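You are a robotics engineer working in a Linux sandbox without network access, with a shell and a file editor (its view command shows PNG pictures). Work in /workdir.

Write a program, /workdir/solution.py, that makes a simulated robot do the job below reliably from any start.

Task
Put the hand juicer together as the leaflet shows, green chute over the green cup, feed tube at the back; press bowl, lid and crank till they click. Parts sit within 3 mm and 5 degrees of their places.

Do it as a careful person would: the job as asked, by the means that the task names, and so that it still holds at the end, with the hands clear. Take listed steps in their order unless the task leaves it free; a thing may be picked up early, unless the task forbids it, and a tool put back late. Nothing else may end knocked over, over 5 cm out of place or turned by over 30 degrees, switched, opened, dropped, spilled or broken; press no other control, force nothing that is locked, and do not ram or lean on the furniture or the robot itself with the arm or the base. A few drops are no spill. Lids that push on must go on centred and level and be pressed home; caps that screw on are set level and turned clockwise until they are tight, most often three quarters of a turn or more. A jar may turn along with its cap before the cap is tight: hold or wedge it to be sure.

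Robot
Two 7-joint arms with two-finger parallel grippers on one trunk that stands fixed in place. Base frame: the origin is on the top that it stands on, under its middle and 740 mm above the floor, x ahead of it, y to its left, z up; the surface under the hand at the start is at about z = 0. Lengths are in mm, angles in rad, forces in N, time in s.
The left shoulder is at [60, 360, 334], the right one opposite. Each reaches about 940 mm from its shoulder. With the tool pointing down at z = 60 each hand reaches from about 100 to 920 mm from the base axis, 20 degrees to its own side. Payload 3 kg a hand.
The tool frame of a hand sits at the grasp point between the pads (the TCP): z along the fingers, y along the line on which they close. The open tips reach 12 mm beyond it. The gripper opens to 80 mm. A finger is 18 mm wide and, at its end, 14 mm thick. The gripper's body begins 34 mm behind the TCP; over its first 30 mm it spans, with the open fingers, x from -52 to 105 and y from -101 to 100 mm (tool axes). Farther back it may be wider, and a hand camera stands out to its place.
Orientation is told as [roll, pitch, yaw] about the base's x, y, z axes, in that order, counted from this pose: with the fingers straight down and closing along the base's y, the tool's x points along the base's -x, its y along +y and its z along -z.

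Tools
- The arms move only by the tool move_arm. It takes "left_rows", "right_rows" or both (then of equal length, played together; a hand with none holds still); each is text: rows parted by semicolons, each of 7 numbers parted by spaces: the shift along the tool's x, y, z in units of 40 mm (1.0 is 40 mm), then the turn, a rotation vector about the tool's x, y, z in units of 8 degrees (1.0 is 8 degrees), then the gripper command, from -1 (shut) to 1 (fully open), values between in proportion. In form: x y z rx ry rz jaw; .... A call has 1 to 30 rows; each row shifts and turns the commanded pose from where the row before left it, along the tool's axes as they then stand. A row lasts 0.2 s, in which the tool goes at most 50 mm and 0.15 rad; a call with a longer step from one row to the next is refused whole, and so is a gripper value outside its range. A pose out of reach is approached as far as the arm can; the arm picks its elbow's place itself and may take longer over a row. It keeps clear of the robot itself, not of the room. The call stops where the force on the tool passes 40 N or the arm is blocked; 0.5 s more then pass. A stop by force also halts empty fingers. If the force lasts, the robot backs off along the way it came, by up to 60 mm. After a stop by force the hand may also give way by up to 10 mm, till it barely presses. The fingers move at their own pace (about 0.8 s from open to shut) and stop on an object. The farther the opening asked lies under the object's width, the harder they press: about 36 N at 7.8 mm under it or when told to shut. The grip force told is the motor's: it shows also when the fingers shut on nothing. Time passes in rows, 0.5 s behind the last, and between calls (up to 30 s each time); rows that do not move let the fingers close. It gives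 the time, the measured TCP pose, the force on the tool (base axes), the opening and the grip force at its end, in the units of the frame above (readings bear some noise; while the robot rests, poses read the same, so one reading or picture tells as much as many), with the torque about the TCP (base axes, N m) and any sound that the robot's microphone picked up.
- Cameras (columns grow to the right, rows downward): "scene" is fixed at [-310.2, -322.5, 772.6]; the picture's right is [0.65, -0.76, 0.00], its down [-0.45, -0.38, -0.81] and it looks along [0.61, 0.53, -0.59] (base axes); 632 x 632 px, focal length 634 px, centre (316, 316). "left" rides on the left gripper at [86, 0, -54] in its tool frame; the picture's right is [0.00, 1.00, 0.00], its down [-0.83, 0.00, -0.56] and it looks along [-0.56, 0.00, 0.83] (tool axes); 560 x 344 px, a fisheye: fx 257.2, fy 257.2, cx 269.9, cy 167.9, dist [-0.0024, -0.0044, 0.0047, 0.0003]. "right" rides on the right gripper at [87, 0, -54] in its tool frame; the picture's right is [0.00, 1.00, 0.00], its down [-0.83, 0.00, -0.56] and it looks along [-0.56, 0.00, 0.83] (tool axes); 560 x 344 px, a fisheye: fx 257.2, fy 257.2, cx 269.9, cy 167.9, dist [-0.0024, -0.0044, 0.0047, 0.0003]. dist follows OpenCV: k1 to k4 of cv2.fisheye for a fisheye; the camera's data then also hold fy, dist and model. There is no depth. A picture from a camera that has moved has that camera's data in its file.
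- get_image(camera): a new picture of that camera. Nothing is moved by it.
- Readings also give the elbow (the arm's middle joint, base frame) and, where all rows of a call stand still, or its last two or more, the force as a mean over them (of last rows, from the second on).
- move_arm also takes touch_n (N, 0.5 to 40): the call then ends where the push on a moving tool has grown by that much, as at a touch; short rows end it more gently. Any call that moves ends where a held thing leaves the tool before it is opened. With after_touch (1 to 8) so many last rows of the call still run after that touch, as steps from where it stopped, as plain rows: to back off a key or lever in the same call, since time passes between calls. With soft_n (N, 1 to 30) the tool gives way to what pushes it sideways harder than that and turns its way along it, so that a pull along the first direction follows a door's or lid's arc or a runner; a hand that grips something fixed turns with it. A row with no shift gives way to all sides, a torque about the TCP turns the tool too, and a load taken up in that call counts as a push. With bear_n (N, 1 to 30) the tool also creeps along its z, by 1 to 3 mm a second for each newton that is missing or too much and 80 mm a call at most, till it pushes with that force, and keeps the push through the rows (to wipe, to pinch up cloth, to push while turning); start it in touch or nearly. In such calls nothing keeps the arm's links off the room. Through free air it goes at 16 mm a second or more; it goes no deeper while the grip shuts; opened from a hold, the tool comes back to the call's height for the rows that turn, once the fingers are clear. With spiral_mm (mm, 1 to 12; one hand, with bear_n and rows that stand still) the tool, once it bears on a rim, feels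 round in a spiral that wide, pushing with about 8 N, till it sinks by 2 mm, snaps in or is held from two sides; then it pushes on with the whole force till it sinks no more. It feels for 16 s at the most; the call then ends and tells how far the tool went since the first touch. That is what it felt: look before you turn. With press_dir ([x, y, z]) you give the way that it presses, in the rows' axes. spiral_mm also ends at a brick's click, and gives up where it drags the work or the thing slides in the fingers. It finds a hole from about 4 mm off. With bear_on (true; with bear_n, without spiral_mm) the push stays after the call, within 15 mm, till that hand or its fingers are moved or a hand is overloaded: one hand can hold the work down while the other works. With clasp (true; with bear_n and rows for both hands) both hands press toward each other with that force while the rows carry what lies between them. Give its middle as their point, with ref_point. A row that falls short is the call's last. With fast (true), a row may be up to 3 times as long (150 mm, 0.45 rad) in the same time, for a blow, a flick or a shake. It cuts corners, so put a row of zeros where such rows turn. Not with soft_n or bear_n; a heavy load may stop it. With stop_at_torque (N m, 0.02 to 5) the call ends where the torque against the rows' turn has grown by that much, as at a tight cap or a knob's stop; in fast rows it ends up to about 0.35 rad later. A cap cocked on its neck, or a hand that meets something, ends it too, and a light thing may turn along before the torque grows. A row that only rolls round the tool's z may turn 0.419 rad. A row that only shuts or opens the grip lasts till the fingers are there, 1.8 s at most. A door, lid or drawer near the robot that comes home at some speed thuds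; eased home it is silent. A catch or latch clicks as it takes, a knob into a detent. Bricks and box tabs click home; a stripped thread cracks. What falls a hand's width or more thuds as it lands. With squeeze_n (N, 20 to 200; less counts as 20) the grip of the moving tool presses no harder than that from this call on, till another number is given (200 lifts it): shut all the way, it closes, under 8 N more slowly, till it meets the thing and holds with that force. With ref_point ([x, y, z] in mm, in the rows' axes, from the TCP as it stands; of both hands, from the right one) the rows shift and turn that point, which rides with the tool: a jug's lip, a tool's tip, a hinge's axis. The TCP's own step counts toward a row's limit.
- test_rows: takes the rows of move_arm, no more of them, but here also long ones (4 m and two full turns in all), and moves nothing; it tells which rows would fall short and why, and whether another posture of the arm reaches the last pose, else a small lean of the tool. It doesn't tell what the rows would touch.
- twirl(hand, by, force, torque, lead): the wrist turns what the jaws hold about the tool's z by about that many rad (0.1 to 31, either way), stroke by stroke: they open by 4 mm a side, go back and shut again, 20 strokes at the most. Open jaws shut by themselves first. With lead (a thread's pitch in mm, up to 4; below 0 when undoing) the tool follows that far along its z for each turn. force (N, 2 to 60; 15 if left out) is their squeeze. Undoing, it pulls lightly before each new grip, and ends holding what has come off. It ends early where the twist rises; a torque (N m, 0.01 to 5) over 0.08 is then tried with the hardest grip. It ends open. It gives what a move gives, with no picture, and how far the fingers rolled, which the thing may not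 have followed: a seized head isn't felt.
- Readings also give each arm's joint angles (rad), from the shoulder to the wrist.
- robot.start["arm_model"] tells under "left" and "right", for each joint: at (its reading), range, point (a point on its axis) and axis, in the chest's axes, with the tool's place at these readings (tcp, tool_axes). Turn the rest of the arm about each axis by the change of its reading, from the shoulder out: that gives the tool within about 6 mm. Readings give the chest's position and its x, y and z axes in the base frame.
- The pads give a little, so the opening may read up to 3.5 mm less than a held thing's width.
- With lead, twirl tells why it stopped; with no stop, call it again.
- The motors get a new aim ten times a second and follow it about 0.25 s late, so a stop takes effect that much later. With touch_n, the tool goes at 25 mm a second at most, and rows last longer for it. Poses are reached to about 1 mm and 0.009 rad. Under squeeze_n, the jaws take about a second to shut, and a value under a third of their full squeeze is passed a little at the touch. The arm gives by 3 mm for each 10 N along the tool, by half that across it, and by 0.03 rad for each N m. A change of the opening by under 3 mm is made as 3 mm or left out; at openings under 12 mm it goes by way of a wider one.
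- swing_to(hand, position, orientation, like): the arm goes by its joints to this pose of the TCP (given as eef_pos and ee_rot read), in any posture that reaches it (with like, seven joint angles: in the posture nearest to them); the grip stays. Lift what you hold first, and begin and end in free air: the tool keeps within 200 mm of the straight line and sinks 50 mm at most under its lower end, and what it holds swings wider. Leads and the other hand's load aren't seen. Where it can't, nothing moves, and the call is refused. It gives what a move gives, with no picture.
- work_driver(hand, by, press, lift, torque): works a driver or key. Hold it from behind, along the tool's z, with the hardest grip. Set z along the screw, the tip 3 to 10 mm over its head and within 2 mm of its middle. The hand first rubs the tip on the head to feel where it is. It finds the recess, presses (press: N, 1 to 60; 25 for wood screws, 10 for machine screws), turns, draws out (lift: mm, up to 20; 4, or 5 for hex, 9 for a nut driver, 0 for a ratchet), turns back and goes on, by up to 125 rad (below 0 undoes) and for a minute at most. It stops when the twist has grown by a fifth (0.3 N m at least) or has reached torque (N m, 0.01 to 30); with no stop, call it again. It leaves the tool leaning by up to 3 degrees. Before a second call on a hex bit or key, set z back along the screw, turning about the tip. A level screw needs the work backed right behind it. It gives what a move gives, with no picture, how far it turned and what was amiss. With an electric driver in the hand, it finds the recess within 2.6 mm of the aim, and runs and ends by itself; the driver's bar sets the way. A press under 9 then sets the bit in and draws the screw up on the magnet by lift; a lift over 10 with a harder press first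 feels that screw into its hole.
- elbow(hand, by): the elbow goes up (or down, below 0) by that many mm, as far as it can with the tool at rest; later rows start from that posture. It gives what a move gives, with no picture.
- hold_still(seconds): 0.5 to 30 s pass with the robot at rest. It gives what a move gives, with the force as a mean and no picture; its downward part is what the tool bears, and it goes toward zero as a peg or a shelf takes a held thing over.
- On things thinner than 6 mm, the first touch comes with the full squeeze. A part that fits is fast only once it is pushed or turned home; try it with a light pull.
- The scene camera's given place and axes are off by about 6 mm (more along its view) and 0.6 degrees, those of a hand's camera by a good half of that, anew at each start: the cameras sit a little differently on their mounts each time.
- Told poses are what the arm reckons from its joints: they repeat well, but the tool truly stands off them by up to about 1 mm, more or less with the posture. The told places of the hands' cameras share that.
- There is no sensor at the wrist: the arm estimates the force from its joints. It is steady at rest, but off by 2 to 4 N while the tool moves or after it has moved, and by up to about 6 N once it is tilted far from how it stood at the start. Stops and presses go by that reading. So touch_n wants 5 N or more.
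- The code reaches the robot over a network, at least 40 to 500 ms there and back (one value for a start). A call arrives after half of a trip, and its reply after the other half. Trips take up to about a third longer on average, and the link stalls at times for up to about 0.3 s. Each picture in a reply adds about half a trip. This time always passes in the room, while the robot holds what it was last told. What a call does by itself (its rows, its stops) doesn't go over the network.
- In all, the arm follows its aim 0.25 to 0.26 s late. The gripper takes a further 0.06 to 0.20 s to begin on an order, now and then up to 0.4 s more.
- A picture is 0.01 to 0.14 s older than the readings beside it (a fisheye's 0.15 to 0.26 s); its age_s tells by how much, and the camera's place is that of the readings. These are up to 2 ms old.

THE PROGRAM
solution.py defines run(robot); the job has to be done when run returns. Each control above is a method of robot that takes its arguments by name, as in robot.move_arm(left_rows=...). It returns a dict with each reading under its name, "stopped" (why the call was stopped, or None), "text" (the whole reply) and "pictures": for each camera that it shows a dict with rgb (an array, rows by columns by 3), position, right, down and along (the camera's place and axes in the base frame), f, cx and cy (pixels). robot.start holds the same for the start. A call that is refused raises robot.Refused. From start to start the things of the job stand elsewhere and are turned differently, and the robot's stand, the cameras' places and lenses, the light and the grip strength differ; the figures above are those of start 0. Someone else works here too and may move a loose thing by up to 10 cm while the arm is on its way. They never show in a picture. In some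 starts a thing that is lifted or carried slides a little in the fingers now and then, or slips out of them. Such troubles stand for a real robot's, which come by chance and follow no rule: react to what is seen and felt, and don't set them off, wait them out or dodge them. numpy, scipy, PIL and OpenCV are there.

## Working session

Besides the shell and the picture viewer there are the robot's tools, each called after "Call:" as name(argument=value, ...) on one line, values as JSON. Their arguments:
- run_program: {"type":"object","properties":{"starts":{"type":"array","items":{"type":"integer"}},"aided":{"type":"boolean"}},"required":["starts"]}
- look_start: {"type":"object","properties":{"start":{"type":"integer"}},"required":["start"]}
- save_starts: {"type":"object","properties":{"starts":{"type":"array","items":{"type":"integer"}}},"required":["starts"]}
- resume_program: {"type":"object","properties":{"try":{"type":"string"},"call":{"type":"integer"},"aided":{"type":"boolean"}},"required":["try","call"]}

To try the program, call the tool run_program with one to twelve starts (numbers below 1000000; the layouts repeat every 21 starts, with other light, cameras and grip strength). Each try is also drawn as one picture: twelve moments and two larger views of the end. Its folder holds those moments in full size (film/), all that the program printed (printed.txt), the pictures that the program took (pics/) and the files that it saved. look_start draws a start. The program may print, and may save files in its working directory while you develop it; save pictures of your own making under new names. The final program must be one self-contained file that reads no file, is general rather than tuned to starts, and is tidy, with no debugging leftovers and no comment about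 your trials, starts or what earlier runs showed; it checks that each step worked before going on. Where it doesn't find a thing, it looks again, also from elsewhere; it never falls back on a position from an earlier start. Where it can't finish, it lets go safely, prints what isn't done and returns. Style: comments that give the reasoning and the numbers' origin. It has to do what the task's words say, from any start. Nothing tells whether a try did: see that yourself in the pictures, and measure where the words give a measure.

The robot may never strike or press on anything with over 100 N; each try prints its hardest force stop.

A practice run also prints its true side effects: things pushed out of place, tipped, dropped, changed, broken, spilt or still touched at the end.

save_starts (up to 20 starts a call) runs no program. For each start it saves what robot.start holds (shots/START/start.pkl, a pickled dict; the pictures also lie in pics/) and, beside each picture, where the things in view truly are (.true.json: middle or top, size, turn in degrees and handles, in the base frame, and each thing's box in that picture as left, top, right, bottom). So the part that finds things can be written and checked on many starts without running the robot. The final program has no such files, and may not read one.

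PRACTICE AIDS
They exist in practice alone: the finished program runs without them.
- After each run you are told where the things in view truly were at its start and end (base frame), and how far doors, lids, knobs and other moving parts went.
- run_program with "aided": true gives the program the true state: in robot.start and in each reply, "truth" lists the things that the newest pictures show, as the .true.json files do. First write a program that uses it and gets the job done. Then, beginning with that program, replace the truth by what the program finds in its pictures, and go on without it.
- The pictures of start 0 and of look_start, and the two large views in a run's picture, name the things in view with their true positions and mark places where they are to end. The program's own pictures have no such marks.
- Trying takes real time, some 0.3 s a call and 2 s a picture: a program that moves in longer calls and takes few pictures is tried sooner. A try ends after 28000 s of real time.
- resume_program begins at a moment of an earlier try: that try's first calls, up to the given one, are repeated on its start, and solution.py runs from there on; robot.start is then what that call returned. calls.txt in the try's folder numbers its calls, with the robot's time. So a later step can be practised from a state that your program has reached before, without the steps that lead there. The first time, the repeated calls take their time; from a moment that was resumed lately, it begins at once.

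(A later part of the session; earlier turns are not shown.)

```bash
cd /workdir; wc -l src/*; cat src/a_head.py; cat build.py; cat solution.py
```

```text
   121 src/a_head.py
   218 src/b_shapes.py
    76 src/c_models.py
   309 src/d_view.py
   170 src/e_find.py
   195 src/f_arm.py
   175 src/g_room.py
   281 src/h_plan.py
   743 src/i_job.py
  2288 total
"""Puts the hand juicer together in the leaflet's order.

Every part is a small model of tubes and boxes. The models' edges are fitted to the hand cameras'
pictures, which gives the parts' poses on the table, in the fingers and on the juicer, and corrects
the cameras' mounts. Each part is then taken with a grasp that is clear of its surroundings at both
ends, lowered by feel, and checked in a picture before the next one is fetched.

Lengths are in mm, angles in rad, forces in N. A pose is a 4 x 4 matrix.
"""
import collections
import contextlib
import copy
import itertools
from functools import cache, cached_property

import cv2
import numpy as np
from scipy import ndimage
from scipy.spatial import ConvexHull, KDTree
from scipy.spatial.transform import Rotation

UP = np.array([0.0, 0.0, 1.0])
HANDS = ("left", "right")


# ---------------------------------------------------------------------------------------------
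# Poses

def pose(place=(0, 0, 0), turn=(0, 0, 0)):
    """A pose from a place and a rotation vector."""
    result = np.eye(4)
    result[:3, :3] = cv2.Rodrigues(np.array(turn, float))[0]
    result[:3, 3] = place
    return result


def yawed(angle, place=(0, 0, 0)):
    return pose(place, (0, 0, angle))


def poses(places, turns):
    """The same for many places and rotation vectors."""
    result = np.tile(np.eye(4), (len(turns), 1, 1))
    result[:, :3, :3] = Rotation.from_rotvec(turns).as_matrix()
    result[:, :3, 3] = places
    return result


def about(point, turns):
    """Many turns about a point."""
    return poses(point, turns) @ pose(-np.asarray(point))


def inverse(frame):
    return np.linalg.inv(frame)


def apply(frame, points):
    """Points given in a frame (or in each of many frames), told in that frame's parent."""
    turned = np.asarray(points, float) @ np.swapaxes(frame[..., :3, :3], -1, -2)
    return turned + (frame[:3, 3] if frame.ndim == 2 else frame[..., None, :3, 3])


def shifted(frame, by):
    """The same pose moved along the base's axes."""
    result = frame.copy()
    result[..., :3, 3] += by
    return result


def drawn_back(tool, by):
    """A tool pose moved back along its own fingers."""
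    return tool @ pose(-by * UP)


def rotvec(frame):
    return Rotation.from_matrix(frame[..., :3, :3]).as_rotvec()


def yaw_of(frame):
    return np.arctan2(frame[1, 0] - frame[0, 1], frame[0, 0] + frame[1, 1])


def tilt_of(frame):
    return np.arccos(np.clip(frame[..., 2, 2], -1, 1))


def wrap(angle):
    return (angle + np.pi) % (2 * np.pi) - np.pi


def length(vectors):
    return np.sqrt(np.einsum("...i,...i", vectors, vectors))


def unit(vectors):
    return vectors / (length(vectors)[..., None] + 1e-9)


def heading(angle):
    return np.stack([np.cos(angle), np.sin(angle), np.zeros_like(angle, float)], -1)


def spread(low, high, step):
    """Evenly spaced values from low to high, no farther apart than step."""
    return np.linspace(low, high, int(np.ceil(abs(high - low) / step)) + 1)


def lattice(*axes):
    return np.stack(np.meshgrid(*axes, indexing="ij"), -1).reshape(-1, len(axes))


# The tool with its fingers straight down, closing along the base's y.
FINGERS_DOWN = pose(turn=(0, np.pi, 0))


def tool_at(place, yaw, pitch=0.0):
    """A tool pose. Its camera is behind it, seen along yaw, and a positive pitch lifts the camera."""
    return yawed(yaw, place) @ pose(turn=(0, pitch, 0)) @ FINGERS_DOWN


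import glob,sys
def text(): return ''.join(open(f).read() for f in sorted(glob.glob('/workdir/src/*.py'))).rstrip()+'\n'
if __name__=='__main__':
    t=text(); open('/workdir/lib.py','w').write(t)
    if len(sys.argv)>1 and sys.argv[1]=='final': open('/workdir/solution.py','w').write(t)
import sys; sys.path.insert(0,'/workdir')
import devjob
def run(robot): devjob.run(robot)
```

```bash
cd /workdir; cat src/h_plan.py
```

```text
# ---------------------------------------------------------------------------------------------
# Grasps

FINGERTIPS = 12.0
# The fingers clear a part by half of this on each side as they come and go.
PLAY = 16.0
# The hand looks at a part from these heights above its grasp.
HIGH_LOOK, LOW_LOOK = 90.0, 40.0
# When a part is passed from hand to hand, they come and go this far along their fingers.
STANDOFF = 110.0
# A part that leans by more than this has fallen over.
FALLEN = 0.6
# What passing a part on is worth in awkwardness: as much as a hand that leans by 65 degrees.
RELAY = 2.0


@cache
def finger_points(opening):
    return Shape(*finger_boxes(opening)).cloud(4)


class Grip:
    """A way to hold a part: across width, at a point of its frame that may lie wall mm beside the given one.

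    reach is how far the fingertips go past that point. yaws and pitches turn the tool within the part's
    frame, after the turn of roll about its x. gap is how far above its seat the part may be let go, and
    cost what speaks against this grip where another would do."""

    def __init__(self, width, point, reach=9.0, wall=0.0, gap=2.0, cost=0.0, roll=0.0, play=PLAY,
                 yaws=spread(0, 2 * np.pi, 0.262)[1:], pitches=(0, 0.3, -0.3, 0.55, -0.55, 0.8, -0.8, 1.05, -1.05)):
        self.width, self.gap, self.cost, self.roll = width, gap, cost, roll
        self.opening = min(width + play, FULLY_OPEN)
        # The wide parts are thin-walled or of rubber, and get the lightest grip; the others get all of it.
        self.squeeze = 20 if width > 40 else 200
        families = [(pitch, side) for pitch in pitches for side in {wall, -wall}]
        # Where little room is left under the point, a leaning tool meets it with its pads' lowest corner.
        corner = 6 * (reach < 5 and not roll)
        spots = [(-corner * np.clip(np.sin(2 * pitch) / 0.8, -1, 1), 0, FINGERTIPS - reach) for pitch, _ in families]
        # In the tool's frame: the gripped point, with z along the gripped cylinder and y across the jaws.
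        self.pivots = [pose(spot) @ inverse(tool_at((0, 0, 0), 0, pitch)) for (pitch, _), spot in zip(families, spots)]
        self.tools = np.array([[pose(point, (roll, 0, 0)) @ yawed(yaw) @ pose((0, side, 0)) @ inverse(pivot)
                                for yaw in yaws] for (_, side), pivot in zip(families, self.pivots)])

    def holds(self, width):
        """Whether the jaws have the part at this opening. The pads give by up to 3.5 mm."""
        return max(self.width - 5, 1) < width < self.width + 2.5


ACROSS, ALONG = (0, np.pi), (np.pi / 2, -np.pi / 2)
# Held by its very rim, a cup leaves the hand more room above the column.
CUP_GRIPS = [Grip(53.5, (0, 0, 44)), Grip(53.8, (0, 0, 48), reach=3.7, cost=1)]
GRIPS = {
    "stand": [Grip(22, (0, 0, 92.5), reach=5.5)],
    "clear cup": CUP_GRIPS,
    "green cup": CUP_GRIPS,
    "sieve": [Grip(57, (0, 0, 13.5), reach=3.7)],
    # The fingertips come down on the column, or on the strainer's rim, before these two are home.
    "ring": [Grip(47, (0, 0, 1.9), reach=3.7, gap=4.5)],
    "washer": [Grip(27.5, (0, 0, 2.2), reach=3.7, gap=8)],
    # These two are too wide for the jaws and are pinched by their walls.
    "bowl": [Grip(3.3, (0, 0, 38), wall=40.5)],
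    "cage": [Grip(3.3, (0, 0, 48), reach=3.7, wall=36)],
    "strainer": [Grip(57.5, (0, 0, 58), reach=3.7)],
    "auger": [Grip(12, (0, 0, 70), reach=7)],
    "lid": [Grip(37, (0, TUBE_OFFSET, 46))],
    "pusher": [Grip(36, (0, 0, 24.5), reach=3.7)],
    # By its knob, with the hub out to the side, where the hand's camera sees it best. Stood on its hub, it
    # tips by 17 degrees, and the fingers need more play to come down past the leaning knob.
    "crank": [Grip(22, (KNOB_REACH, 0, 49), reach=6.5, yaws=ALONG, pitches=spread(-0.6, 0.6, 0.15), play=play, cost=cost)
              for play, cost in ((PLAY, 0), (30, 0.5))],
}


def from_below(width, point, **options):
    return Grip(width, point, pitches=spread(1.05, 2 * np.pi - 1.05, 0.262), **options)


def by_faces(width, point, **options):
    return Grip(width, point, roll=np.pi / 2, yaws=ACROSS, pitches=spread(0, 2 * np.pi, 0.175)[1:], **options)


# A fallen part is taken from above however it lies, in a way that leaves room for the other hand's grip.
FALLEN_GRIPS = {
    "clear cup": [from_below(50, (0, 0, 12))],
    "green cup": [from_below(50, (0, 0, 12))],
    "sieve": [from_below(42, (0, 0, 4), reach=3.7)],
    "bowl": [from_below(26, (58, 0, 7), yaws=ACROSS), by_faces(46.3, (0, 0, 23.2), reach=-26)],
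    "cage": [from_below(3.3, (0, 0, 4), reach=3.7, wall=36), by_faces(52, (0, 0, 26), reach=-24)],
    "strainer": [from_below(52, (0, 0, 12))],
    "auger": [from_below(38.5, (0, 0, 26))],
    "lid": [from_below(3.3, (0, 0, 7), wall=44.1), by_faces(31.9, (0, 0, 16), reach=-30)],
    "pusher": [from_below(28.8, (0, 0, 6))],
    # The shallower grips are for a crank that lies partly on the draining board.
    "crank": [by_faces(5.2, (28, 0, 26.6), reach=6.5), by_faces(5.2, (28, 0, 26.6), reach=0.5, cost=2),
              from_below(14.6, (0, 0, 10), reach=5.5, yaws=ALONG, cost=0.5),
              from_below(14.6, (0, 0, 9), reach=2.5, yaws=ALONG, cost=2),
              from_below(22, (KNOB_REACH, 0, 49), reach=5, yaws=ALONG, cost=1)],
}
# Presses are planned like grasps: the fingertips come down on the bowl's rim, on the lid to both sides
# of its middle, and, shut, on the crank's hub.
PRESSES = {name: Grip(opening - PLAY, (0, 0, top + 3), reach=0, pitches=(0, 0.3, -0.3))
           for name, opening, top in (("bowl", 72, 46.3), ("lid", 50, 31.9), ("crank", 0, 30.9))}


def above_table(tools, opening):
    """Tool poses raised, by 5 mm at the most, till the fingertips clear the table."""
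    lowest = apply(tools, lattice((-9, 9), np.array([-1, 1]) * (opening / 2 + 14), [FINGERTIPS]))[..., 2].min(-1)
    return shifted(tools, np.clip(1.2 - lowest, 0, 5)[..., None] * UP)


def kinship(tools, other):
    """From 1 for tool poses that are like another down to 0 for those some 60 mm to its side or 0.8 rad off."""
    turns = length(rotvec((inverse(other) @ tools).reshape(-1, 4, 4))).reshape(tools.shape[:-2])
    return np.exp(-length((tools - other)[..., :3, 3] / (40, 40, 200)) ** 2 - (turns / 0.5) ** 2)


def effort(room, maps, arm, tools, opening, meeting=False):
    """How awkward it is for an arm to come down to each of many poses or, at a meeting of the hands, to
    come in from its own side."""
    flat, own_side = tools.reshape(-1, 4, 4), np.sign(arm.kinematics.shoulder[1])
    lean = tilt_of(flat @ FINGERS_DOWN)
    if meeting:
        inward = -own_side * flat[:, 1, 2]
        costs, starts = np.where((inward > -0.05) & (lean < 1.9), 1 - inward, np.inf), drawn_back(flat, STANDOFF)
    else:
        # The right arm waits ahead of its own foot, where the left one can't come close.
        near_other = np.maximum(-60 - flat[:, 1, 3], 0) / 100 * (arm.side == "left")
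        # A camera that looks out level can't judge how far off things are.
        low_camera = 8 * np.maximum(np.arccos(-flat[:, 2, :3] @ unit(np.array([-0.56, 0, 0.83]))) - 1.15, 0)
        costs = np.where(lean < 1.5, lean * (0.6 + lean) + near_other + low_camera, np.inf)
        starts = shifted(flat, HIGH_LOOK * UP)
    usable = np.flatnonzero(np.isfinite(costs))
    for stage in (starts, flat):
        if not len(usable):
            return costs.reshape(tools.shape[:-2])
        angles, strain = arm.kinematics.solve(stage[usable])
        costs[usable] += strain / 2
        usable, angles = usable[np.isfinite(strain)], angles[np.isfinite(strain)]
    costs[usable] += room.crowding(maps, apply(flat[usable], finger_points(opening)), arm.kinematics.hull(angles))
    # Each further mishap at a pose counts for less, or a few of them would bar all that is near it.
    costs += 3 * np.sqrt(sum(kinship(flat, snag) ** 2 for snag in arm.snags))
    return costs.reshape(tools.shape[:-2])


class Spot:
    """A pose of a part, and how awkward each grasp is there for each arm: to take the part or, with
    leaving, to let it go. things stands in for the room's, if they will lie elsewhere by then."""

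    def __init__(self, room, arms, name, frame, leaving=False, grips=None, things=None):
        self.room, self.name, self.frame, self.leaving = room, name, frame, leaving
        self.is_seat = self.is_held = False
        self.fallen_grips = FALLEN_GRIPS.get(name, []) if tilt_of(frame) > FALLEN else []
        heights, cloud = room.heights(name, things), apply(frame, room.clouds[name])
        self.maps = room.widened(heights if leaving else np.maximum(heights, room.tops(cloud)))
        # How far beside and above its place the part has to start, to be clear of what it goes onto or into.
        self.detour = room.detour(name, frame)
        self.entry = room.depth(self.maps[1], cloud + self.detour)
        self.costs = {(arm, grip): grip.cost / 2 + effort(room, self.maps, arm, self.tools(grip), grip.opening)
                      for arm in arms for grip in grips or GRIPS[name] + self.fallen_grips}

    @property
    def cost(self):
        return min(costs.min() for costs in self.costs.values())

    def tools(self, grip):
        return shifted(above_table(self.frame @ grip.tools, grip.opening), self.leaving * grip.gap * UP)

    def holds(self, count):
        """The least awkward grasps with each arm and grip."""
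        return [Hold(self, arm, grip, pick) for (arm, grip), costs in self.costs.items()
                for pick in sorted(map(tuple, np.argwhere(np.isfinite(costs))), key=costs.__getitem__)[:count]]


class Hold:
    """One grasp of a part at a spot. pick is its family and its yaw among the grip's tool poses."""

    def __init__(self, spot, arm, grip, pick):
        self.spot, self.arm, self.grip, self.pick = spot, arm, grip, pick
        self.name, self.cost = spot.name, spot.costs[arm, grip][pick]
        # The tool's pose in the part's frame, and the gripped point's in the tool's.
        self.local, self.pivot = grip.tools[pick], grip.pivots[pick[0]]

    @property
    def tool(self):
        return self.spot.tools(self.grip)[self.pick]

    def strike(self):
        """Rules this grasp out, and puts its like off."""
        costs = self.spot.costs[self.arm, self.grip]
        costs += 0.7 * kinship(self.spot.tools(self.grip), self.tool)
        costs[self.pick] = np.inf

    def taken(self):
        """The spot as it is once the part is in the hand: only this grasp is left."""
        spot = copy.copy(self.spot)
        costs = np.full(self.grip.tools.shape[:2], np.inf)
        costs[self.pick] = 0
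        spot.costs, spot.is_held = {(self.arm, self.grip): costs}, True
        return spot

    def swivelled(self, local):
        """The hold that is most like a given pose of the tool in the part's frame."""
        turns = length(rotvec(inverse(local) @ self.grip.tools[:, self.pick[1]]))
        apart = turns + length((self.grip.tools[:, self.pick[1]] - local)[:, :3, 3]) / 100
        if apart[self.pick[0]] < apart.min() + 0.1:
            return self
        return Hold(self.spot, self.arm, self.grip, (apart.argmin(), self.pick[1]))

    def brushes(self, other):
        """Whether this hand, coming or going along its open fingers, would brush the part or a hand that holds it."""
        ends = np.array([self.local, drawn_back(self.local, STANDOFF)])
        fingers, solids = finger_points(self.grip.opening), finger_boxes(other.grip.width) + BODY_SOLIDS
        for points, margin in ((fingers, 3.5), (BODY, 10)):
            lines = apply(inverse(other.local) @ ends, points)
            if any(solid.blocks(*lines, -margin).any() for solid in solids):
                return True
        return SHAPES[self.name].hides(*apply(ends, np.vstack([fingers, BODY])), -1).any()


@cache
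def offers(arm):
    """Unstrained tool poses over the middle of the bench, in which an arm may hold a part out to the other."""
    random = np.random.default_rng(0)
    tools = poses(random.uniform((280, -80, 260), (450, 120, 420), (12000, 3)), Rotation.random(12000, 0).as_rotvec())
    tools = tools[(tools[:, 1, 2] * np.sign(arm.kinematics.shoulder[1]) < -0.3) & (tools[:, 2, 2] < 0.3)]
    return tools[arm.kinematics.solve(tools)[1] < 2.5]


class Carry:
    """The best way to get a part from one spot to another: its first and last holds. A round part may be
    turned on its way. A fallen part may be passed on in mid air: then offer is the first hand's pose
    there, and passed the hold that the other takes."""

    def __init__(self, start, goal, busy_arm=None):
        self.cost, self.passed = np.inf, None
        for arm, grip in (key for key in start.costs if key in goal.costs):
            # A change of arms takes time, so it has to be worth something.
            totals = start.costs[arm, grip][:, :, None] + goal.costs[arm, grip][:, None] + 0.4 * (arm is not busy_arm)
            if start.name in CORES or grip.roll:
                totals = np.where(np.eye(totals.shape[1], dtype=bool), totals, np.inf)
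            if totals.min() < self.cost:
                family, first, last = np.unravel_index(totals.argmin(), totals.shape)
                self.first, self.last = Hold(start, arm, grip, (family, first)), Hold(goal, arm, grip, (family, last))
                self.cost = totals.min()
        if start.fallen_grips and not (goal.fallen_grips or start.is_held):
            for first, passed, last in itertools.islice(self.relays(start, goal), 60):
                if self.meet(first, passed):
                    self.first, self.passed, self.last, self.cost = first, passed, last, first.cost + last.cost + RELAY
                    break

    def relays(self, start, goal):
        """The holds with which two hands can have the part at once, the best first, so long as they beat one hand."""
        pairs = [(first, last) for first in start.holds(6) for last in goal.holds(50)
                 if first.grip in start.fallen_grips and first.arm is not last.arm
                 and first.cost + last.cost + RELAY < self.cost]
        tried = set()
        for first, last in sorted(pairs, key=lambda pair: pair[0].cost + pair[1].cost):
            family, yaw = last.pick
            for yaw in [yaw] if goal.name in CORES else range(0, last.grip.tools.shape[1], 2):
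                if (key := (first, last.grip, family, yaw)) not in tried and len(tried) < 1500:
                    tried.add(key)
                    passed = Hold(goal, last.arm, last.grip, (family, yaw))
                    if not (passed.brushes(first) or first.brushes(passed)):
                        yield first, passed, last

    def meet(self, first, passed):
        """Looks for an offer that suits both arms. Returns whether there is one."""
        arms, spot, frames = (first.arm, passed.arm), first.spot, offers(first.arm) @ inverse(first.local)
        tools = np.array([frames @ first.local, frames @ passed.local])
        # The part's weight would swivel it between the second hand's pads, unless it hangs straight down.
        costs = 0.5 * tilt_of(frames) + 2 * np.abs((np.cross(frames[:, :3, 2], UP) * tools[1, :, :3, 1]).sum(1))
        for arm, own in zip(arms[::-1], tools[::-1]):
            costs[costs < 5] += effort(spot.room, spot.maps, arm, own[costs < 5], FULLY_OPEN, meeting=True)
        for index in np.argsort(costs)[:min((costs < 5).sum(), 8)]:
            hulls = [arm.kinematics.hull(arm.kinematics.solve(own[[index]])[0])[0] for arm, own in zip(arms, tools)]
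            if all(KDTree(one).query(other[len(BODY):])[0].min() > 45 for one, other in (hulls, hulls[::-1])):
                self.offer = tools[0, index]
                return True
        return False
```

```bash
cd /workdir; sed -n 1,260p src/i_job.py
```

```text
# ---------------------------------------------------------------------------------------------
# The job

# Where each arm waits, and from where it looks over the bench: bearing, radius, height and pitch.
# The right arm has a wall at its side, so it waits straight ahead.
PARKING = {"left": (1.9, 450, 460), "right": (-0.1, 400, 460)}
LOOKOUTS = {"left": [(0.85, 400, 320, 0.7), (0.15, 450, 320, 0.5), (-0.45, 450, 320, 0.6), (-1.0, 400, 320, 0.7)],
            "right": [(0.3, 380, 320, 0.95), (0.3, 460, 320, 0.5), (0.7, 620, 320, 0.45), (1.15, 620, 320, 0.6),
                      (0.95, 400, 320, 0.7)]}
BENCH = lattice(spread(-20, 660, 4), spread(-330, 770, 4), [0])
# Things that can't be mistaken come first, since the place of each one is barred to the rest.
SEARCH_ORDER = ["stand", "lid", "bowl", "cage", "strainer", "auger", "green cup", "pusher", "ring", "washer",
                "crank", "clear cup", "sieve"]
# True sightings have a merit of 0.2 and more from the lookouts, and of 0.3 and more from half as far.
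LEAST_MERIT, SURE_MERIT = 0.15, 0.27
# From close by a shape that is truly there scores 0.5 and more, but a clear or dark one in poor light as
# little as 0.35. Clutter gives up to 0.35, and another kit's ring of much the same size up to 0.43.
POOR_SCORE, SURE_SCORE, RING_SCORE = 0.3, 0.42, 0.46
# Someone else may move a thing by up to 100 mm, and one that falls may roll twice as far.
MOVED, ROLLED = 130.0, 260.0
# A carry that costs more than this is cramped or strained enough to be worth a regrasp.
AWKWARD = 6.0
# The force reading is off by up to 4 N on the move.
TOUCH = 6.0
# Where a part that doesn't go in is tried next. The tightest fit, the crank's, catches from 1.5 mm off.
FEELING = np.vstack([np.zeros((2, 3)), 2.2 * heading(np.arange(6) * np.pi / 3),
                     3.8 * heading((np.arange(6) + 0.5) * np.pi / 3)])
# These drop into place by themselves once they are threaded past a shoulder, 14 mm above the ring's seat
# and 24 mm above the washer's. So they may be let go this far above it.
THREADED = {"ring": 12.5, "washer": 18.0}
# The heights at which the feet of the cups and the sieve pass under the bowl's outlets.
DUCKING = {"clear cup": 16.0, "green cup": 16.0, "sieve": 68.0}
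# A thing may end 50 mm and 30 degrees out of place. The stand is shifted by this much at the most, since
# it also creeps by up to 5 mm as the parts go on.
STRAY_MM, STRAY_RAD = 40.0, 0.42
# So many moves, failed or not, are spent on one part before the job is given up.
PATIENCE = 16


class Setback(Exception):
    """A step went wrong, and has to be planned anew."""


class Job:
    def __init__(self, robot):
        readings = dict(robot.start)
        self.arms = [Arm(robot, side, readings) for side in HANDS]
        self.room = Room([arm.kinematics.shoulder * (1, 1, 0) for arm in self.arms])
        self.things = self.room.things
        # The poses, in the stand's frame, of the parts that are on it.
        self.seated = {}
        # Things that aren't where they were last seen, and things that were after all.
        self.lost, self.trusted = set(), set()
        # A part's name, a place at which a close look didn't bear it out, and how much credit is left to that.
        self.refuted = []
        # Parts that may lie in any way: the crank, and what has fallen or been knocked.
        self.tumbled = {"crank"}
        # Whether the way has been cleared, and whether the cups are due for a check.
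        self.cleared = self.shaken = False
        # By how much the stand has been shifted, in its own frame.
        self.strayed = np.eye(4)
        # The arm at work, the hold in which it has a part, and that part's pose in the hand.
        self.busy = self.hold = self.held = None
        self.headroom = 12.0

    # -- Getting about ----------------------------------------------------------------------------

    def load(self, arm):
        """The name of the part that an arm holds, if any."""
        return self.hold.name if self.hold and self.hold.arm is arm else None

    def route(self, arm, goal):
        """Poses that lead up and round to above a goal."""
        carried, load = finger_points(arm.opening), self.load(arm)
        if load:
            carried = np.vstack([carried, apply(self.held, self.room.clouds[load][::4])])
        # Things may have been moved, so the hand stays above all loose parts, and widely above the juicer.
        tops = np.maximum(self.room.widened(self.room.heights(without=load))[-1], TALLEST_PART) + self.headroom
        if "stand" in self.things:
            around = length(self.room.places - self.things["stand"][:3, 3]) < MOVED
            tops[around] = np.maximum(tops[around], tops[self.room.cells(self.things["stand"][:3, 3])])

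        def rise(start, end):
            angles = arm.kinematics.between(start, end)
            points = [apply(arm.kinematics.chain(angles)[0], carried), arm.kinematics.hull(angles)]
            return self.room.depth(tops, np.hstack(points)).max()

        ends = [shifted(end, rise(end, end) * UP) for end in (arm.aim, goal)]
        way, hand = arm.kinematics.stages(*ends, 24), np.vstack([carried, BODY])
        # The robot doesn't know what the hand holds, and would brush the other arm's foot with it.
        if self.room.gaps(apply(arm.kinematics.stages(*ends, 2), hand)).min() < 25:
            way, pushes = arm.kinematics.stages(*ends, 7), lattice(spread(0, 300, 15), [0], [0])
            for stage in way[1:-1]:
                stage[:3, 3] += pushes[np.argmax(self.room.gaps(apply(stage, hand) + pushes[:, None]).min(1) > 30)]
        # The swing's bulge would carry the hand toward the leaflets and the wall.
        way[:, 0, 3] = np.minimum(way[:, 0, 3], max(*way[[0, -1], 0, 3], 440))
        rises = np.pad([rise(start, end) for start, end in zip(way, way[1:])], 1)
        return shifted(way, np.maximum(rises[:-1], rises[1:])[:, None] * UP)

    def approach(self, arm, goal):
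        """Goes up and round to above a goal. Returns whether it got there."""
        for index, stage in enumerate(self.route(arm, goal)):
            (arm.swing if index else arm.move)(stage)
            if arm.readings["stopped"] or length((arm.tool - stage)[:3, 3]) > 20:
                return False
        return True

    def travel(self, arm, goal):
        """Goes to a goal or, with a part in the hand, to above it."""
        if (name := self.load(arm)) and (detour := self.room.detour(name, frame := arm.aim @ self.held)).any():
            lifted = shifted(arm.aim, max(DUCKING[name] - frame[2, 3], 0) * UP)
            arm.move(lifted, shifted(lifted, detour), step=8)
        if self.approach(arm, goal) and (self.load(arm) or arm.move(goal)):
            return
        trouble = arm.readings["stopped"] or ""
        if "left the tool" in trouble:
            raise Setback(f"the {self.load(arm)} has slipped out")
        # Whatever stopped the arm isn't on the map, so later ways lead higher.
        self.headroom += 30 * bool(trouble)
        arm.snags.append(goal)
        raise Setback(f"the {arm.side} arm didn't get to {np.round(goal[:3, 3])}")

    def park(self, arm):
        if length((arm.tool - (station := arm.station(*PARKING[arm.side])))[:3, 3]) > 20:
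            self.travel(arm, station)

    def use(self, arm):
        """Parks the other arm, so that this one has the bench to itself."""
        self.park(self.arms[1 - self.arms.index(arm)])
        self.busy = arm

    # -- Finding the parts ------------------------------------------------------------------------

    def survey(self):
        """Pairs of views of the whole bench."""
        views = []
        for arm in self.arms:
            self.use(arm)
            arm.opening = FULLY_OPEN
            own = []
            for lookout in LOOKOUTS[arm.side]:
                # The pair is 56 mm apart, which gives depths to about 6 mm.
                self.travel(arm, arm.station(*lookout) @ pose((0, -28, 0)))
                own.append(arm.look())
                arm.move(arm.aim @ pose((0, 56, 0)))
                own.append(arm.look())
            arm.mount.calibrate(own)
            views += own
        return views

    def look_at(self, point, height):
        """Two views of a point, from about that high above it and to both sides."""
        arm = min(self.arms, key=lambda arm: abs(arm.kinematics.distance(point) - 520) + 130 * (arm is not self.busy))
        self.use(arm)
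        arm.opening = FULLY_OPEN
        bearing, distance = arm.kinematics.bearing(pose(point)), arm.kinematics.distance(point)
        # Where the hand can't stand back from the point, it tips its camera toward it instead.
        radius = np.clip(distance - 40, 380, 720)
        pitch = np.clip(0.3 + (radius + 40 - distance) / (height + 80), 0, 0.9)
        views = []
        for side in (-70, 70):
            self.approach(arm, arm.station(bearing + side / radius, radius, point[2] + height, pitch))
            views.append(arm.look())
        return views

    def middle(self, name):
        return apply(self.things[name], SHAPES[name].middle)

    def near(self, name, radius):
        return BENCH[length(BENCH[:, :2] - self.middle(name)[:2]) < radius]

    def others(self, *names):
        return [(SHAPES[other], frame) for other, frame in self.things.items() if other not in {*names, *self.lost}]

    def unclaimed(self, name, views):
        """The views in which to look for a part. One that may lie in any way fits the other parts' edges too well."""
        return [view.without(self.others(name)) for view in views] if name in self.tumbled else views

    def find(self, name, views, places, least=LEAST_MERIT):
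        """Looks for a thing at the places, and notes where it is. Returns whether it was found."""
        if name == "stand" and name in self.things:
            return self.locate_juicer(views, places)
        shape, tumbled, cells = SHAPES[name], name in self.tumbled, self.room.cells(places)
        taken = self.room.footprint(self.things.keys() - {name, *self.lost}, 6)[cells]
        groups = [places[~taken]]
        if tumbled and name in self.things:
            # It may have come to lie against something or on top of it. Such places teem with false
            # matches, which mustn't crowd out those on the open table.
            tops, flat = self.room.heights(without=name)[cells], self.room.fixed[cells] <= BOARD
            taken |= tops > 0
            groups = [places[~taken], np.vstack([places[taken & flat], (places + tops[:, None] * UP)[(tops > 0) & flat]]),
                      places[~flat & (tops < TALLEST_PART)]]
        views = self.unclaimed(name, views)
        some = views[::2] if len(views) > 8 else views
        frames = [frame for group, count in zip(groups, (6, 4, 2))
                  for frame in candidates(some, name, group, tumbled, self.room.homeliness, count)]
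        if name in self.things:
            frames += [self.things[name], refined(some, name, self.things[name][None], tumbled)]
        fits = [sighting(nearest, name, frame, others=self.others(name), tumbled=tumbled)
                for frame in frames if (nearest := showing(views, shape, frame, 6))]
        for fit in fits if name in self.things else ():
            # The leaflet's drawings fit well, but the part would stick in the leaflet. This only counts
            # against a pose, since a part that was missed at first is on the map itself.
            fit.merit *= max(1 - 2 * self.room.buried(name, fit.frame), 0.45)
            fit.merit *= np.prod([trust for other, place, trust in self.refuted
                                  if other == name and length(place - fit.frame[:3, 3]) < 25])
        fits = [fit for fit in fits if fit.merit > least]
        if fits:
            self.things[name] = max(fits, key=lambda fit: fit.merit * self.room.homeliness(fit.frame[:3, 3])).frame
        return bool(fits)

    def locate_juicer(self, views, places, hiding=()):
        """Fits the stand with all that is on it: where it was, since it slides a little whenever a part is
        guided onto it, and failing that at the places. Returns whether it was found."""
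        juicer = joined([(SHAPES[name], frame) for name, frame in self.with_stand(np.eye(4)).items()])
        yaw = yaw_of(self.things["stand"])

        def fit_near(frame, doubt):
            # The stand looks much the same turned half round, but it won't have been turned so far.
            level = yawed(yaw + wrap(2 * (yaw_of(frame) - yaw)) / 2, frame[:3, 3] * (1, 1, 0))
            # Its height and tilt are left a little free, to take up the camera's errors.
            return Fit(views, juicer, level, [doubt, doubt, 0.7, 0.003, 0.003, doubt / 130], others=hiding)

        fit = fit_near(self.things["stand"], 2)
        if fit.score < SURE_SCORE + 0.08:
            fits = [fit, *(fit_near(frame, 6) for frame in [self.things["stand"], *candidates(views, "stand", places)])]
            fit = max(fits, key=lambda fit: fit.score * min(fit.shown / 0.4, 1))
        # A glimpse shows that it is still there, but is a poorer measure than the earlier pictures.
        if fit.score > SURE_SCORE and fit.shown > 0.3:
            self.things.update(self.with_stand(fit.frame))
        return fit.score > SURE_SCORE

    def check_stand(self, views):
        if not self.locate_juicer(views, self.near("stand", MOVED)):
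            self.lost.add("stand")
            raise Setback("the stand isn't where it was")

    def begin(self):
        for arm in self.arms:
            # The hands start close to the back wall, where they have no room to turn.
            x, _, z = arm.aim[:3, 3]
            arm.move(shifted(arm.aim, (min(500 - x, 0), 0, 380 - z)))
        views = self.survey()
        for name in SEARCH_ORDER:
            self.find(name, views, BENCH) or self.comb(name)
            if name == "stand":
                self.room.learn_ground(views)
        self.room.learn_heights(views)

    def comb(self, name):
        """Looks for a thing all over the bench, from other places than the lookouts."""
        self.refuted.clear()
        for point in lattice((400, 200), (100, 350, -150, 600), [0]):
            if self.find(name, self.look_at(point, 260), BENCH[length(BENCH - point) < 300]):
                return
        raise Setback(f"the {name} can't be found")

    def recover(self):
        """Finds what is lost: from close by if that does, else from farther off."""
        for name in sorted(self.lost, key=SEARCH_ORDER.index):
```

```bash
cd /workdir; sed -n 260,520p src/i_job.py
```

```text
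        for name in sorted(self.lost, key=SEARCH_ORDER.index):
            last = self.middle(name)
            views = self.look_at(last * (1, 1, 0), 260)
            if not self.find(name, views, self.near(name, ROLLED if name in self.tumbled else 1.3 * MOVED), SURE_MERIT):
                if name != "stand":
                    self.tumbled.add(name)
                self.find(name, views + self.survey(), BENCH) or self.comb(name)
            self.lost.remove(name)
            (self.trusted.add if length(self.middle(name) - last) < 6 else self.trusted.discard)(name)

    def confirm(self, name, views, doubt):
        """Makes sure that a thing lies where it is thought to, and refines that pose."""
        expected, tumbled, scores = self.middle(name), name in self.tumbled, []
        # What a wider search has led back to is the best there is, however poorly it shows.
        least = POOR_SCORE if name in self.trusted else RING_SCORE if name == "ring" else SURE_SCORE
        for doubt in (doubt, 2):
            fit = sighting(self.unclaimed(name, views), name, self.things[name], doubt, self.others(name), tumbled)
            scores.append(min(fit.score, fit.last_score + 0.04, fit.merit / 0.43))
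            if scores[-1] > least:
                self.things[name] = fit.frame
                return
            # It may have been moved between two pictures.
            views = views[-1:]
            if not self.find(name, views, self.near(name, MOVED)):
                break
            # From here it may show too poorly to tell, so it gets a look from straight above first.
            if length(self.middle(name) - expected) > 25:
                self.trusted.discard(name)
                raise Setback(f"the {name} has moved")
        self.refuted.append((name, self.things[name][:3, 3], min(max(scores) / 0.5, 1) ** 2))
        self.lost.add(name)
        raise Setback(f"the {name} isn't where it was")

    def mind_neighbours(self, name, view):
        """Makes sure that the things round about are still there: else one may be in the hand's way."""
        for other in SEARCH_ORDER[1:]:
            if other in {name, *self.seated, *self.trusted} or length(self.middle(other) - view.tool[:3, 3]) > 280:
                continue
            if view.shows(apply(self.things[other], SHAPES[other].points[::8]), self.others(other)).mean() > 0.9:
                if sighting([view], other, self.things[other], 3, self.others(other)).merit < LEAST_MERIT:
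                    self.lost.add(other)
                    raise Setback(f"the {other} isn't where it was")

    # -- Planning ---------------------------------------------------------------------------------

    def seat(self, name, things=None):
        """Where a part comes to rest on the juicer. things stands in for the room's, here and below."""
        return (things or self.things)["stand"] @ pose(SEATS[name] + PROUD.get(name, 0) * UP)

    def by_then(self, name, things=None):
        """Where the things will be when a part's turn has come."""
        earlier = {other: self.seat(other, things) for other in itertools.takewhile(name.__ne__, SEATS)}
        return (things or self.things) | earlier

    def spot(self, name, frame, **options):
        return Spot(self.room, self.arms, name, frame, **options)

    def seat_spot(self, name, things=None):
        spot = self.spot(name, self.seat(name, things), leaving=True, things=self.by_then(name, things))
        spot.is_seat = True
        return spot

    def within_reach(self, hold):
        """Asks the robot whether an arm can get to a hold."""
        self.use(hold.arm)
        return hold.arm.reaches([*self.route(hold.arm, shifted(hold.tool, HIGH_LOOK * UP)), hold.tool])

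    def plan(self, start, goal):
        """The best carry that the robot agrees it can reach, or None."""
        for _ in range(60):
            carry = Carry(start, goal, self.busy)
            if carry.cost == np.inf:
                break
            for hold in (carry.last, carry.first):
                if not (hold.spot.is_held or self.within_reach(hold)):
                    hold.strike()
                    break
            else:
                return carry
        return None

    def set_aside(self, name, limit=np.inf):
        """Moves a part into the open, to where it can be taken in a way that suits its seat, if both
        carries together cost less than limit. Returns whether it did."""
        start, seat = self.spot(name, self.things[name]), self.seat_spot(name)
        choices = []
        for place in self.room.open_places(name, 4) if start.cost + seat.cost < limit else ():
            for frame in restings(name, place):
                onward = Carry(self.spot(name, frame, things=self.by_then(name)), seat).cost
                if onward < limit:
                    stop = self.spot(name, frame, leaving=True)
                    choices.append((Carry(start, stop).cost + onward, stop))
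            if any(cost < AWKWARD + 1 for cost, _ in choices):
                break
        for cost, stop in sorted(choices, key=lambda choice: choice[0])[:4]:
            if cost < limit and (carry := self.plan(start, stop)):
                self.carry_out(carry)
                self.confirm(name, [carry.last.arm.look()], 4)
                return True
        return False

    def with_stand(self, stand):
        """The poses of the juicer's pieces, with the stand at a given pose."""
        return {"stand": stand} | {name: stand @ frame for name, frame in self.seated.items()}

    def hardship(self, names, stand):
        """How hard the juicer alone, with its stand at a given pose, makes it to get at parts and at their
        seats. A seat counts double, as a part can be taken in more ways than it can be put."""
        juicer = self.with_stand(stand)
        return sum(min(self.spot(name, self.things[name], things=juicer).cost + 2 * self.seat_spot(name, juicer).cost,
                       4 * AWKWARD) for name in names)

    def make_room(self, name):
        """Shifts the stand, if that helps a part along and its spindle is still free to lift it by.
        Returns whether it did."""
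        if "bowl" in self.seated:
            return False
        stand = self.things["stand"]
        home, rest = stand @ inverse(self.strayed), self.things.keys() - self.with_stand(stand).keys()
        tops = self.room.widened(self.room.heights(things={other: self.things[other] for other in rest}))[1]
        goals = [yawed(yaw_of(home) + turn, home[:3, 3] * (1, 1, 0) + STRAY_MM * heading(bearing))
                 for turn in spread(-STRAY_RAD, STRAY_RAD, 0.21) for bearing in spread(0, 2 * np.pi, 0.8)[1:]]
        goals = [goal for goal in goals if self.room.depth(tops, apply(goal, self.room.clouds["stand"])) < 1]
        # What helps this part mustn't block the others.
        goals = sorted(goals, key=lambda goal: self.hardship([name], goal))[:6]
        goal = min([stand, *goals], key=lambda goal: self.hardship(self.undone(), goal) + 2 * (goal is not stand))
        stop = self.spot("stand", goal, leaving=True, things=self.things | self.with_stand(goal))
        if goal is stand or not (carry := self.plan(self.spot("stand", stand), stop)):
            return False
        self.take(carry.first)
        arm, tool = carry.first.arm, goal @ inverse(self.held)
        arm.move(shifted(arm.aim, 12 * UP), shifted(tool, 12 * UP), step=3)
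        arm.move(shifted(tool, -3 * UP), step=2, touch_n=TOUCH)
        self.let_go()
        self.strayed = inverse(home) @ goal
        self.things.update(self.with_stand(self.things["stand"]))
        self.cleared = False
        self.check_stand([arm.look()])
        return True

    # -- Taking and putting -----------------------------------------------------------------------

    def grasp(self, hold, frame):
        """Shuts the jaws on a part that has the given pose. Returns whether they have it."""
        arm = hold.arm
        arm.grip(0, squeeze_n=hold.grip.squeeze)
        if not hold.grip.holds(arm.width):
            arm.grip(hold.grip.opening)
            return False
        # The jaws have pulled the part into their middle.
        held = inverse(arm.tool) @ frame
        self.hold, self.held = hold, shifted(held, (0, -apply(held, (hold.local @ hold.pivot)[:3, 3])[1], 0))
        return True

    def take(self, hold):
        """Goes down to a part, with two looks on the way, and grips it."""
        arm, name, grip = hold.arm, hold.name, hold.grip

        def tool(height=0.0):
            return shifted(above_table(self.things[name] @ hold.local, grip.opening), height * UP)

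        arm.opening = grip.opening
        views = []
        # A fallen part may lie on something, and only a look from another side tells how high it is.
        sides = tool(HIGH_LOOK) @ np.array([pose((0, side, 0)) for side in (-70, 70)])
        if tilt_of(self.things[name]) > 0.1 and (costs := effort(self.room, hold.spot.maps, arm, sides, grip.opening)).min() < np.inf:
            self.approach(arm, sides[costs.argmin()])
            views.append(arm.look())
        self.travel(arm, tool(HIGH_LOOK))
        for height, lower, doubt in ((HIGH_LOOK, LOW_LOOK, 3), (LOW_LOOK, 0, 1.5)):
            views.append(arm.look())
            self.confirm(name, views, doubt)
            if height == HIGH_LOOK:
                self.mind_neighbours(name, views[-1])
            if length(apply(tool(), BODY) - apply(hold.tool, BODY)).max() > 5:
                if Spot(self.room, [arm], name, self.things[name], grips=[grip]).costs[arm, grip][hold.pick] > hold.cost + 1:
                    raise Setback(f"the {name} lies otherwise than it seemed")
            arm.move(tool(height), tool(lower), touch_n=TOUCH)
            miss = (arm.tool - tool(lower))[:3, 3]
            if length(miss[:2]) > 4 or miss[2] > 2.2:
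                arm.snags.append(tool())
                raise Setback(f"the hand didn't get down to the {name}")
        if not self.grasp(hold, self.things[name]):
            arm.snags.append(tool())
            raise Setback(f"the grip on the {name} failed")
        return views[-1]

    def unpeg(self, before):
        """Draws the crank off its peg on the draining board. It hangs askew there, and so it may jam and
        take the board along. before is a view from LOW_LOOK above the grasp."""
        arm, crank = self.hold.arm, self.things["crank"]
        for share in (1, 0.5, 1.5):
            tool = crank @ about(12 * UP, [(0, share * np.arcsin(crank[2, 0]), 0)])[0] @ inverse(self.held)
            arm.move(tool, shifted(tool, LOW_LOOK * UP), step=4)
            # A board that has come along fills much more of the picture than before.
            if arm.look().share_of("blue") < 1.3 * before.share_of("blue") + 0.005:
                return
            arm.move(tool, step=4, touch_n=TOUCH)
        self.let_go()
        raise Setback("the crank sticks to its peg")

    def in_hand(self):
        """Looks how the part sits in the hand, and returns that view. The pads fix it but for sliding along them."""
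        hold, shape = self.hold, SHAPES[self.hold.name]
        view = hold.arm.look()
        if not hold.grip.holds(hold.arm.width):
            raise Setback(f"the {hold.name} has slipped out")
        # The jaws drag the bowl and the lid round a little as they shut. A round part's turn can't be told.
        turns = {"bowl": (0.03, 0.05), "lid": (0.03, 0.05), "crank": (0.01, 0.05)}.get(hold.name, (0.004, 0.004))
        best, margin = Fit([view], shape, self.held, [0.7, 0.3, 0.6, 0.002, 0.01, turns[0]], hold.pivot, carried=True), 0.08
        # It may have slid, and if that doesn't explain the picture, have swivelled between the pads.
        for swivel in (0, 0.25, -0.25, 0.5, -0.5):
            if not swivel or best.score < 0.6:
                frame = moved_by(self.held, hold.pivot, [0, 0, 0, 0, swivel, 0])
                fit = Fit([view], shape, frame, [4, 0.3, 4, 0.002, 0.12, turns[1]], hold.pivot, carried=True)
                if fit.score > best.score + margin:
                    best, margin = fit, 0.04
        self.held = best.frame
        self.hold = hold.swivelled(inverse(self.held))
        view.load = [(shape, view.tool @ self.held)]
        return view

    def hand_over(self, carry):
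        """Passes the held part to the other hand."""
        giver, taker, name = carry.first.arm, carry.passed.arm, carry.first.name
        self.travel(giver, carry.offer)
        giver.move(carry.offer)
        self.in_hand()
        frame = giver.aim @ self.held
        tool, taker.opening = frame @ carry.passed.local, carry.passed.grip.opening
        taken = (self.approach(taker, drawn_back(tool, STANDOFF))
                 and taker.move(drawn_back(tool, STANDOFF), drawn_back(tool, 50), step=15)
                 and taker.move(tool, touch_n=TOUCH) and self.grasp(carry.passed, frame))
        empty, opening = (giver, carry.first.grip.opening) if taken else (taker, taker.opening)
        empty.grip(opening)
        if length((empty.tool - tool)[:3, 3]) < STANDOFF:
            empty.move(drawn_back(empty.aim, STANDOFF), step=15)
        self.use(self.hold.arm)
        if not taken:
            taker.snags += [tool, carry.last.tool]
            raise Setback(f"the {name} didn't pass to the other hand")

    def let_go(self):
        hold, self.hold = self.hold, None
        self.things[hold.name] = hold.arm.tool @ self.held
        hold.arm.grip(hold.grip.opening)
        hold.arm.move(shifted(hold.arm.aim, 70 * UP))

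    def sight_goal(self, spot):
        """Looks at the held part and at where it is to go."""
        arm = self.hold.arm
        for rise in (130, 0):
            view = self.in_hand()
            if not spot.is_seat or self.locate_juicer([view], self.near("stand", MOVED)):
                return
            arm.move(shifted(arm.aim, rise * UP))
        # Perhaps it just doesn't show from there.
        arm.snags.append(shifted(arm.aim, -130 * UP))
        self.lost.add("stand")
        raise Setback("the stand isn't where it was")
```

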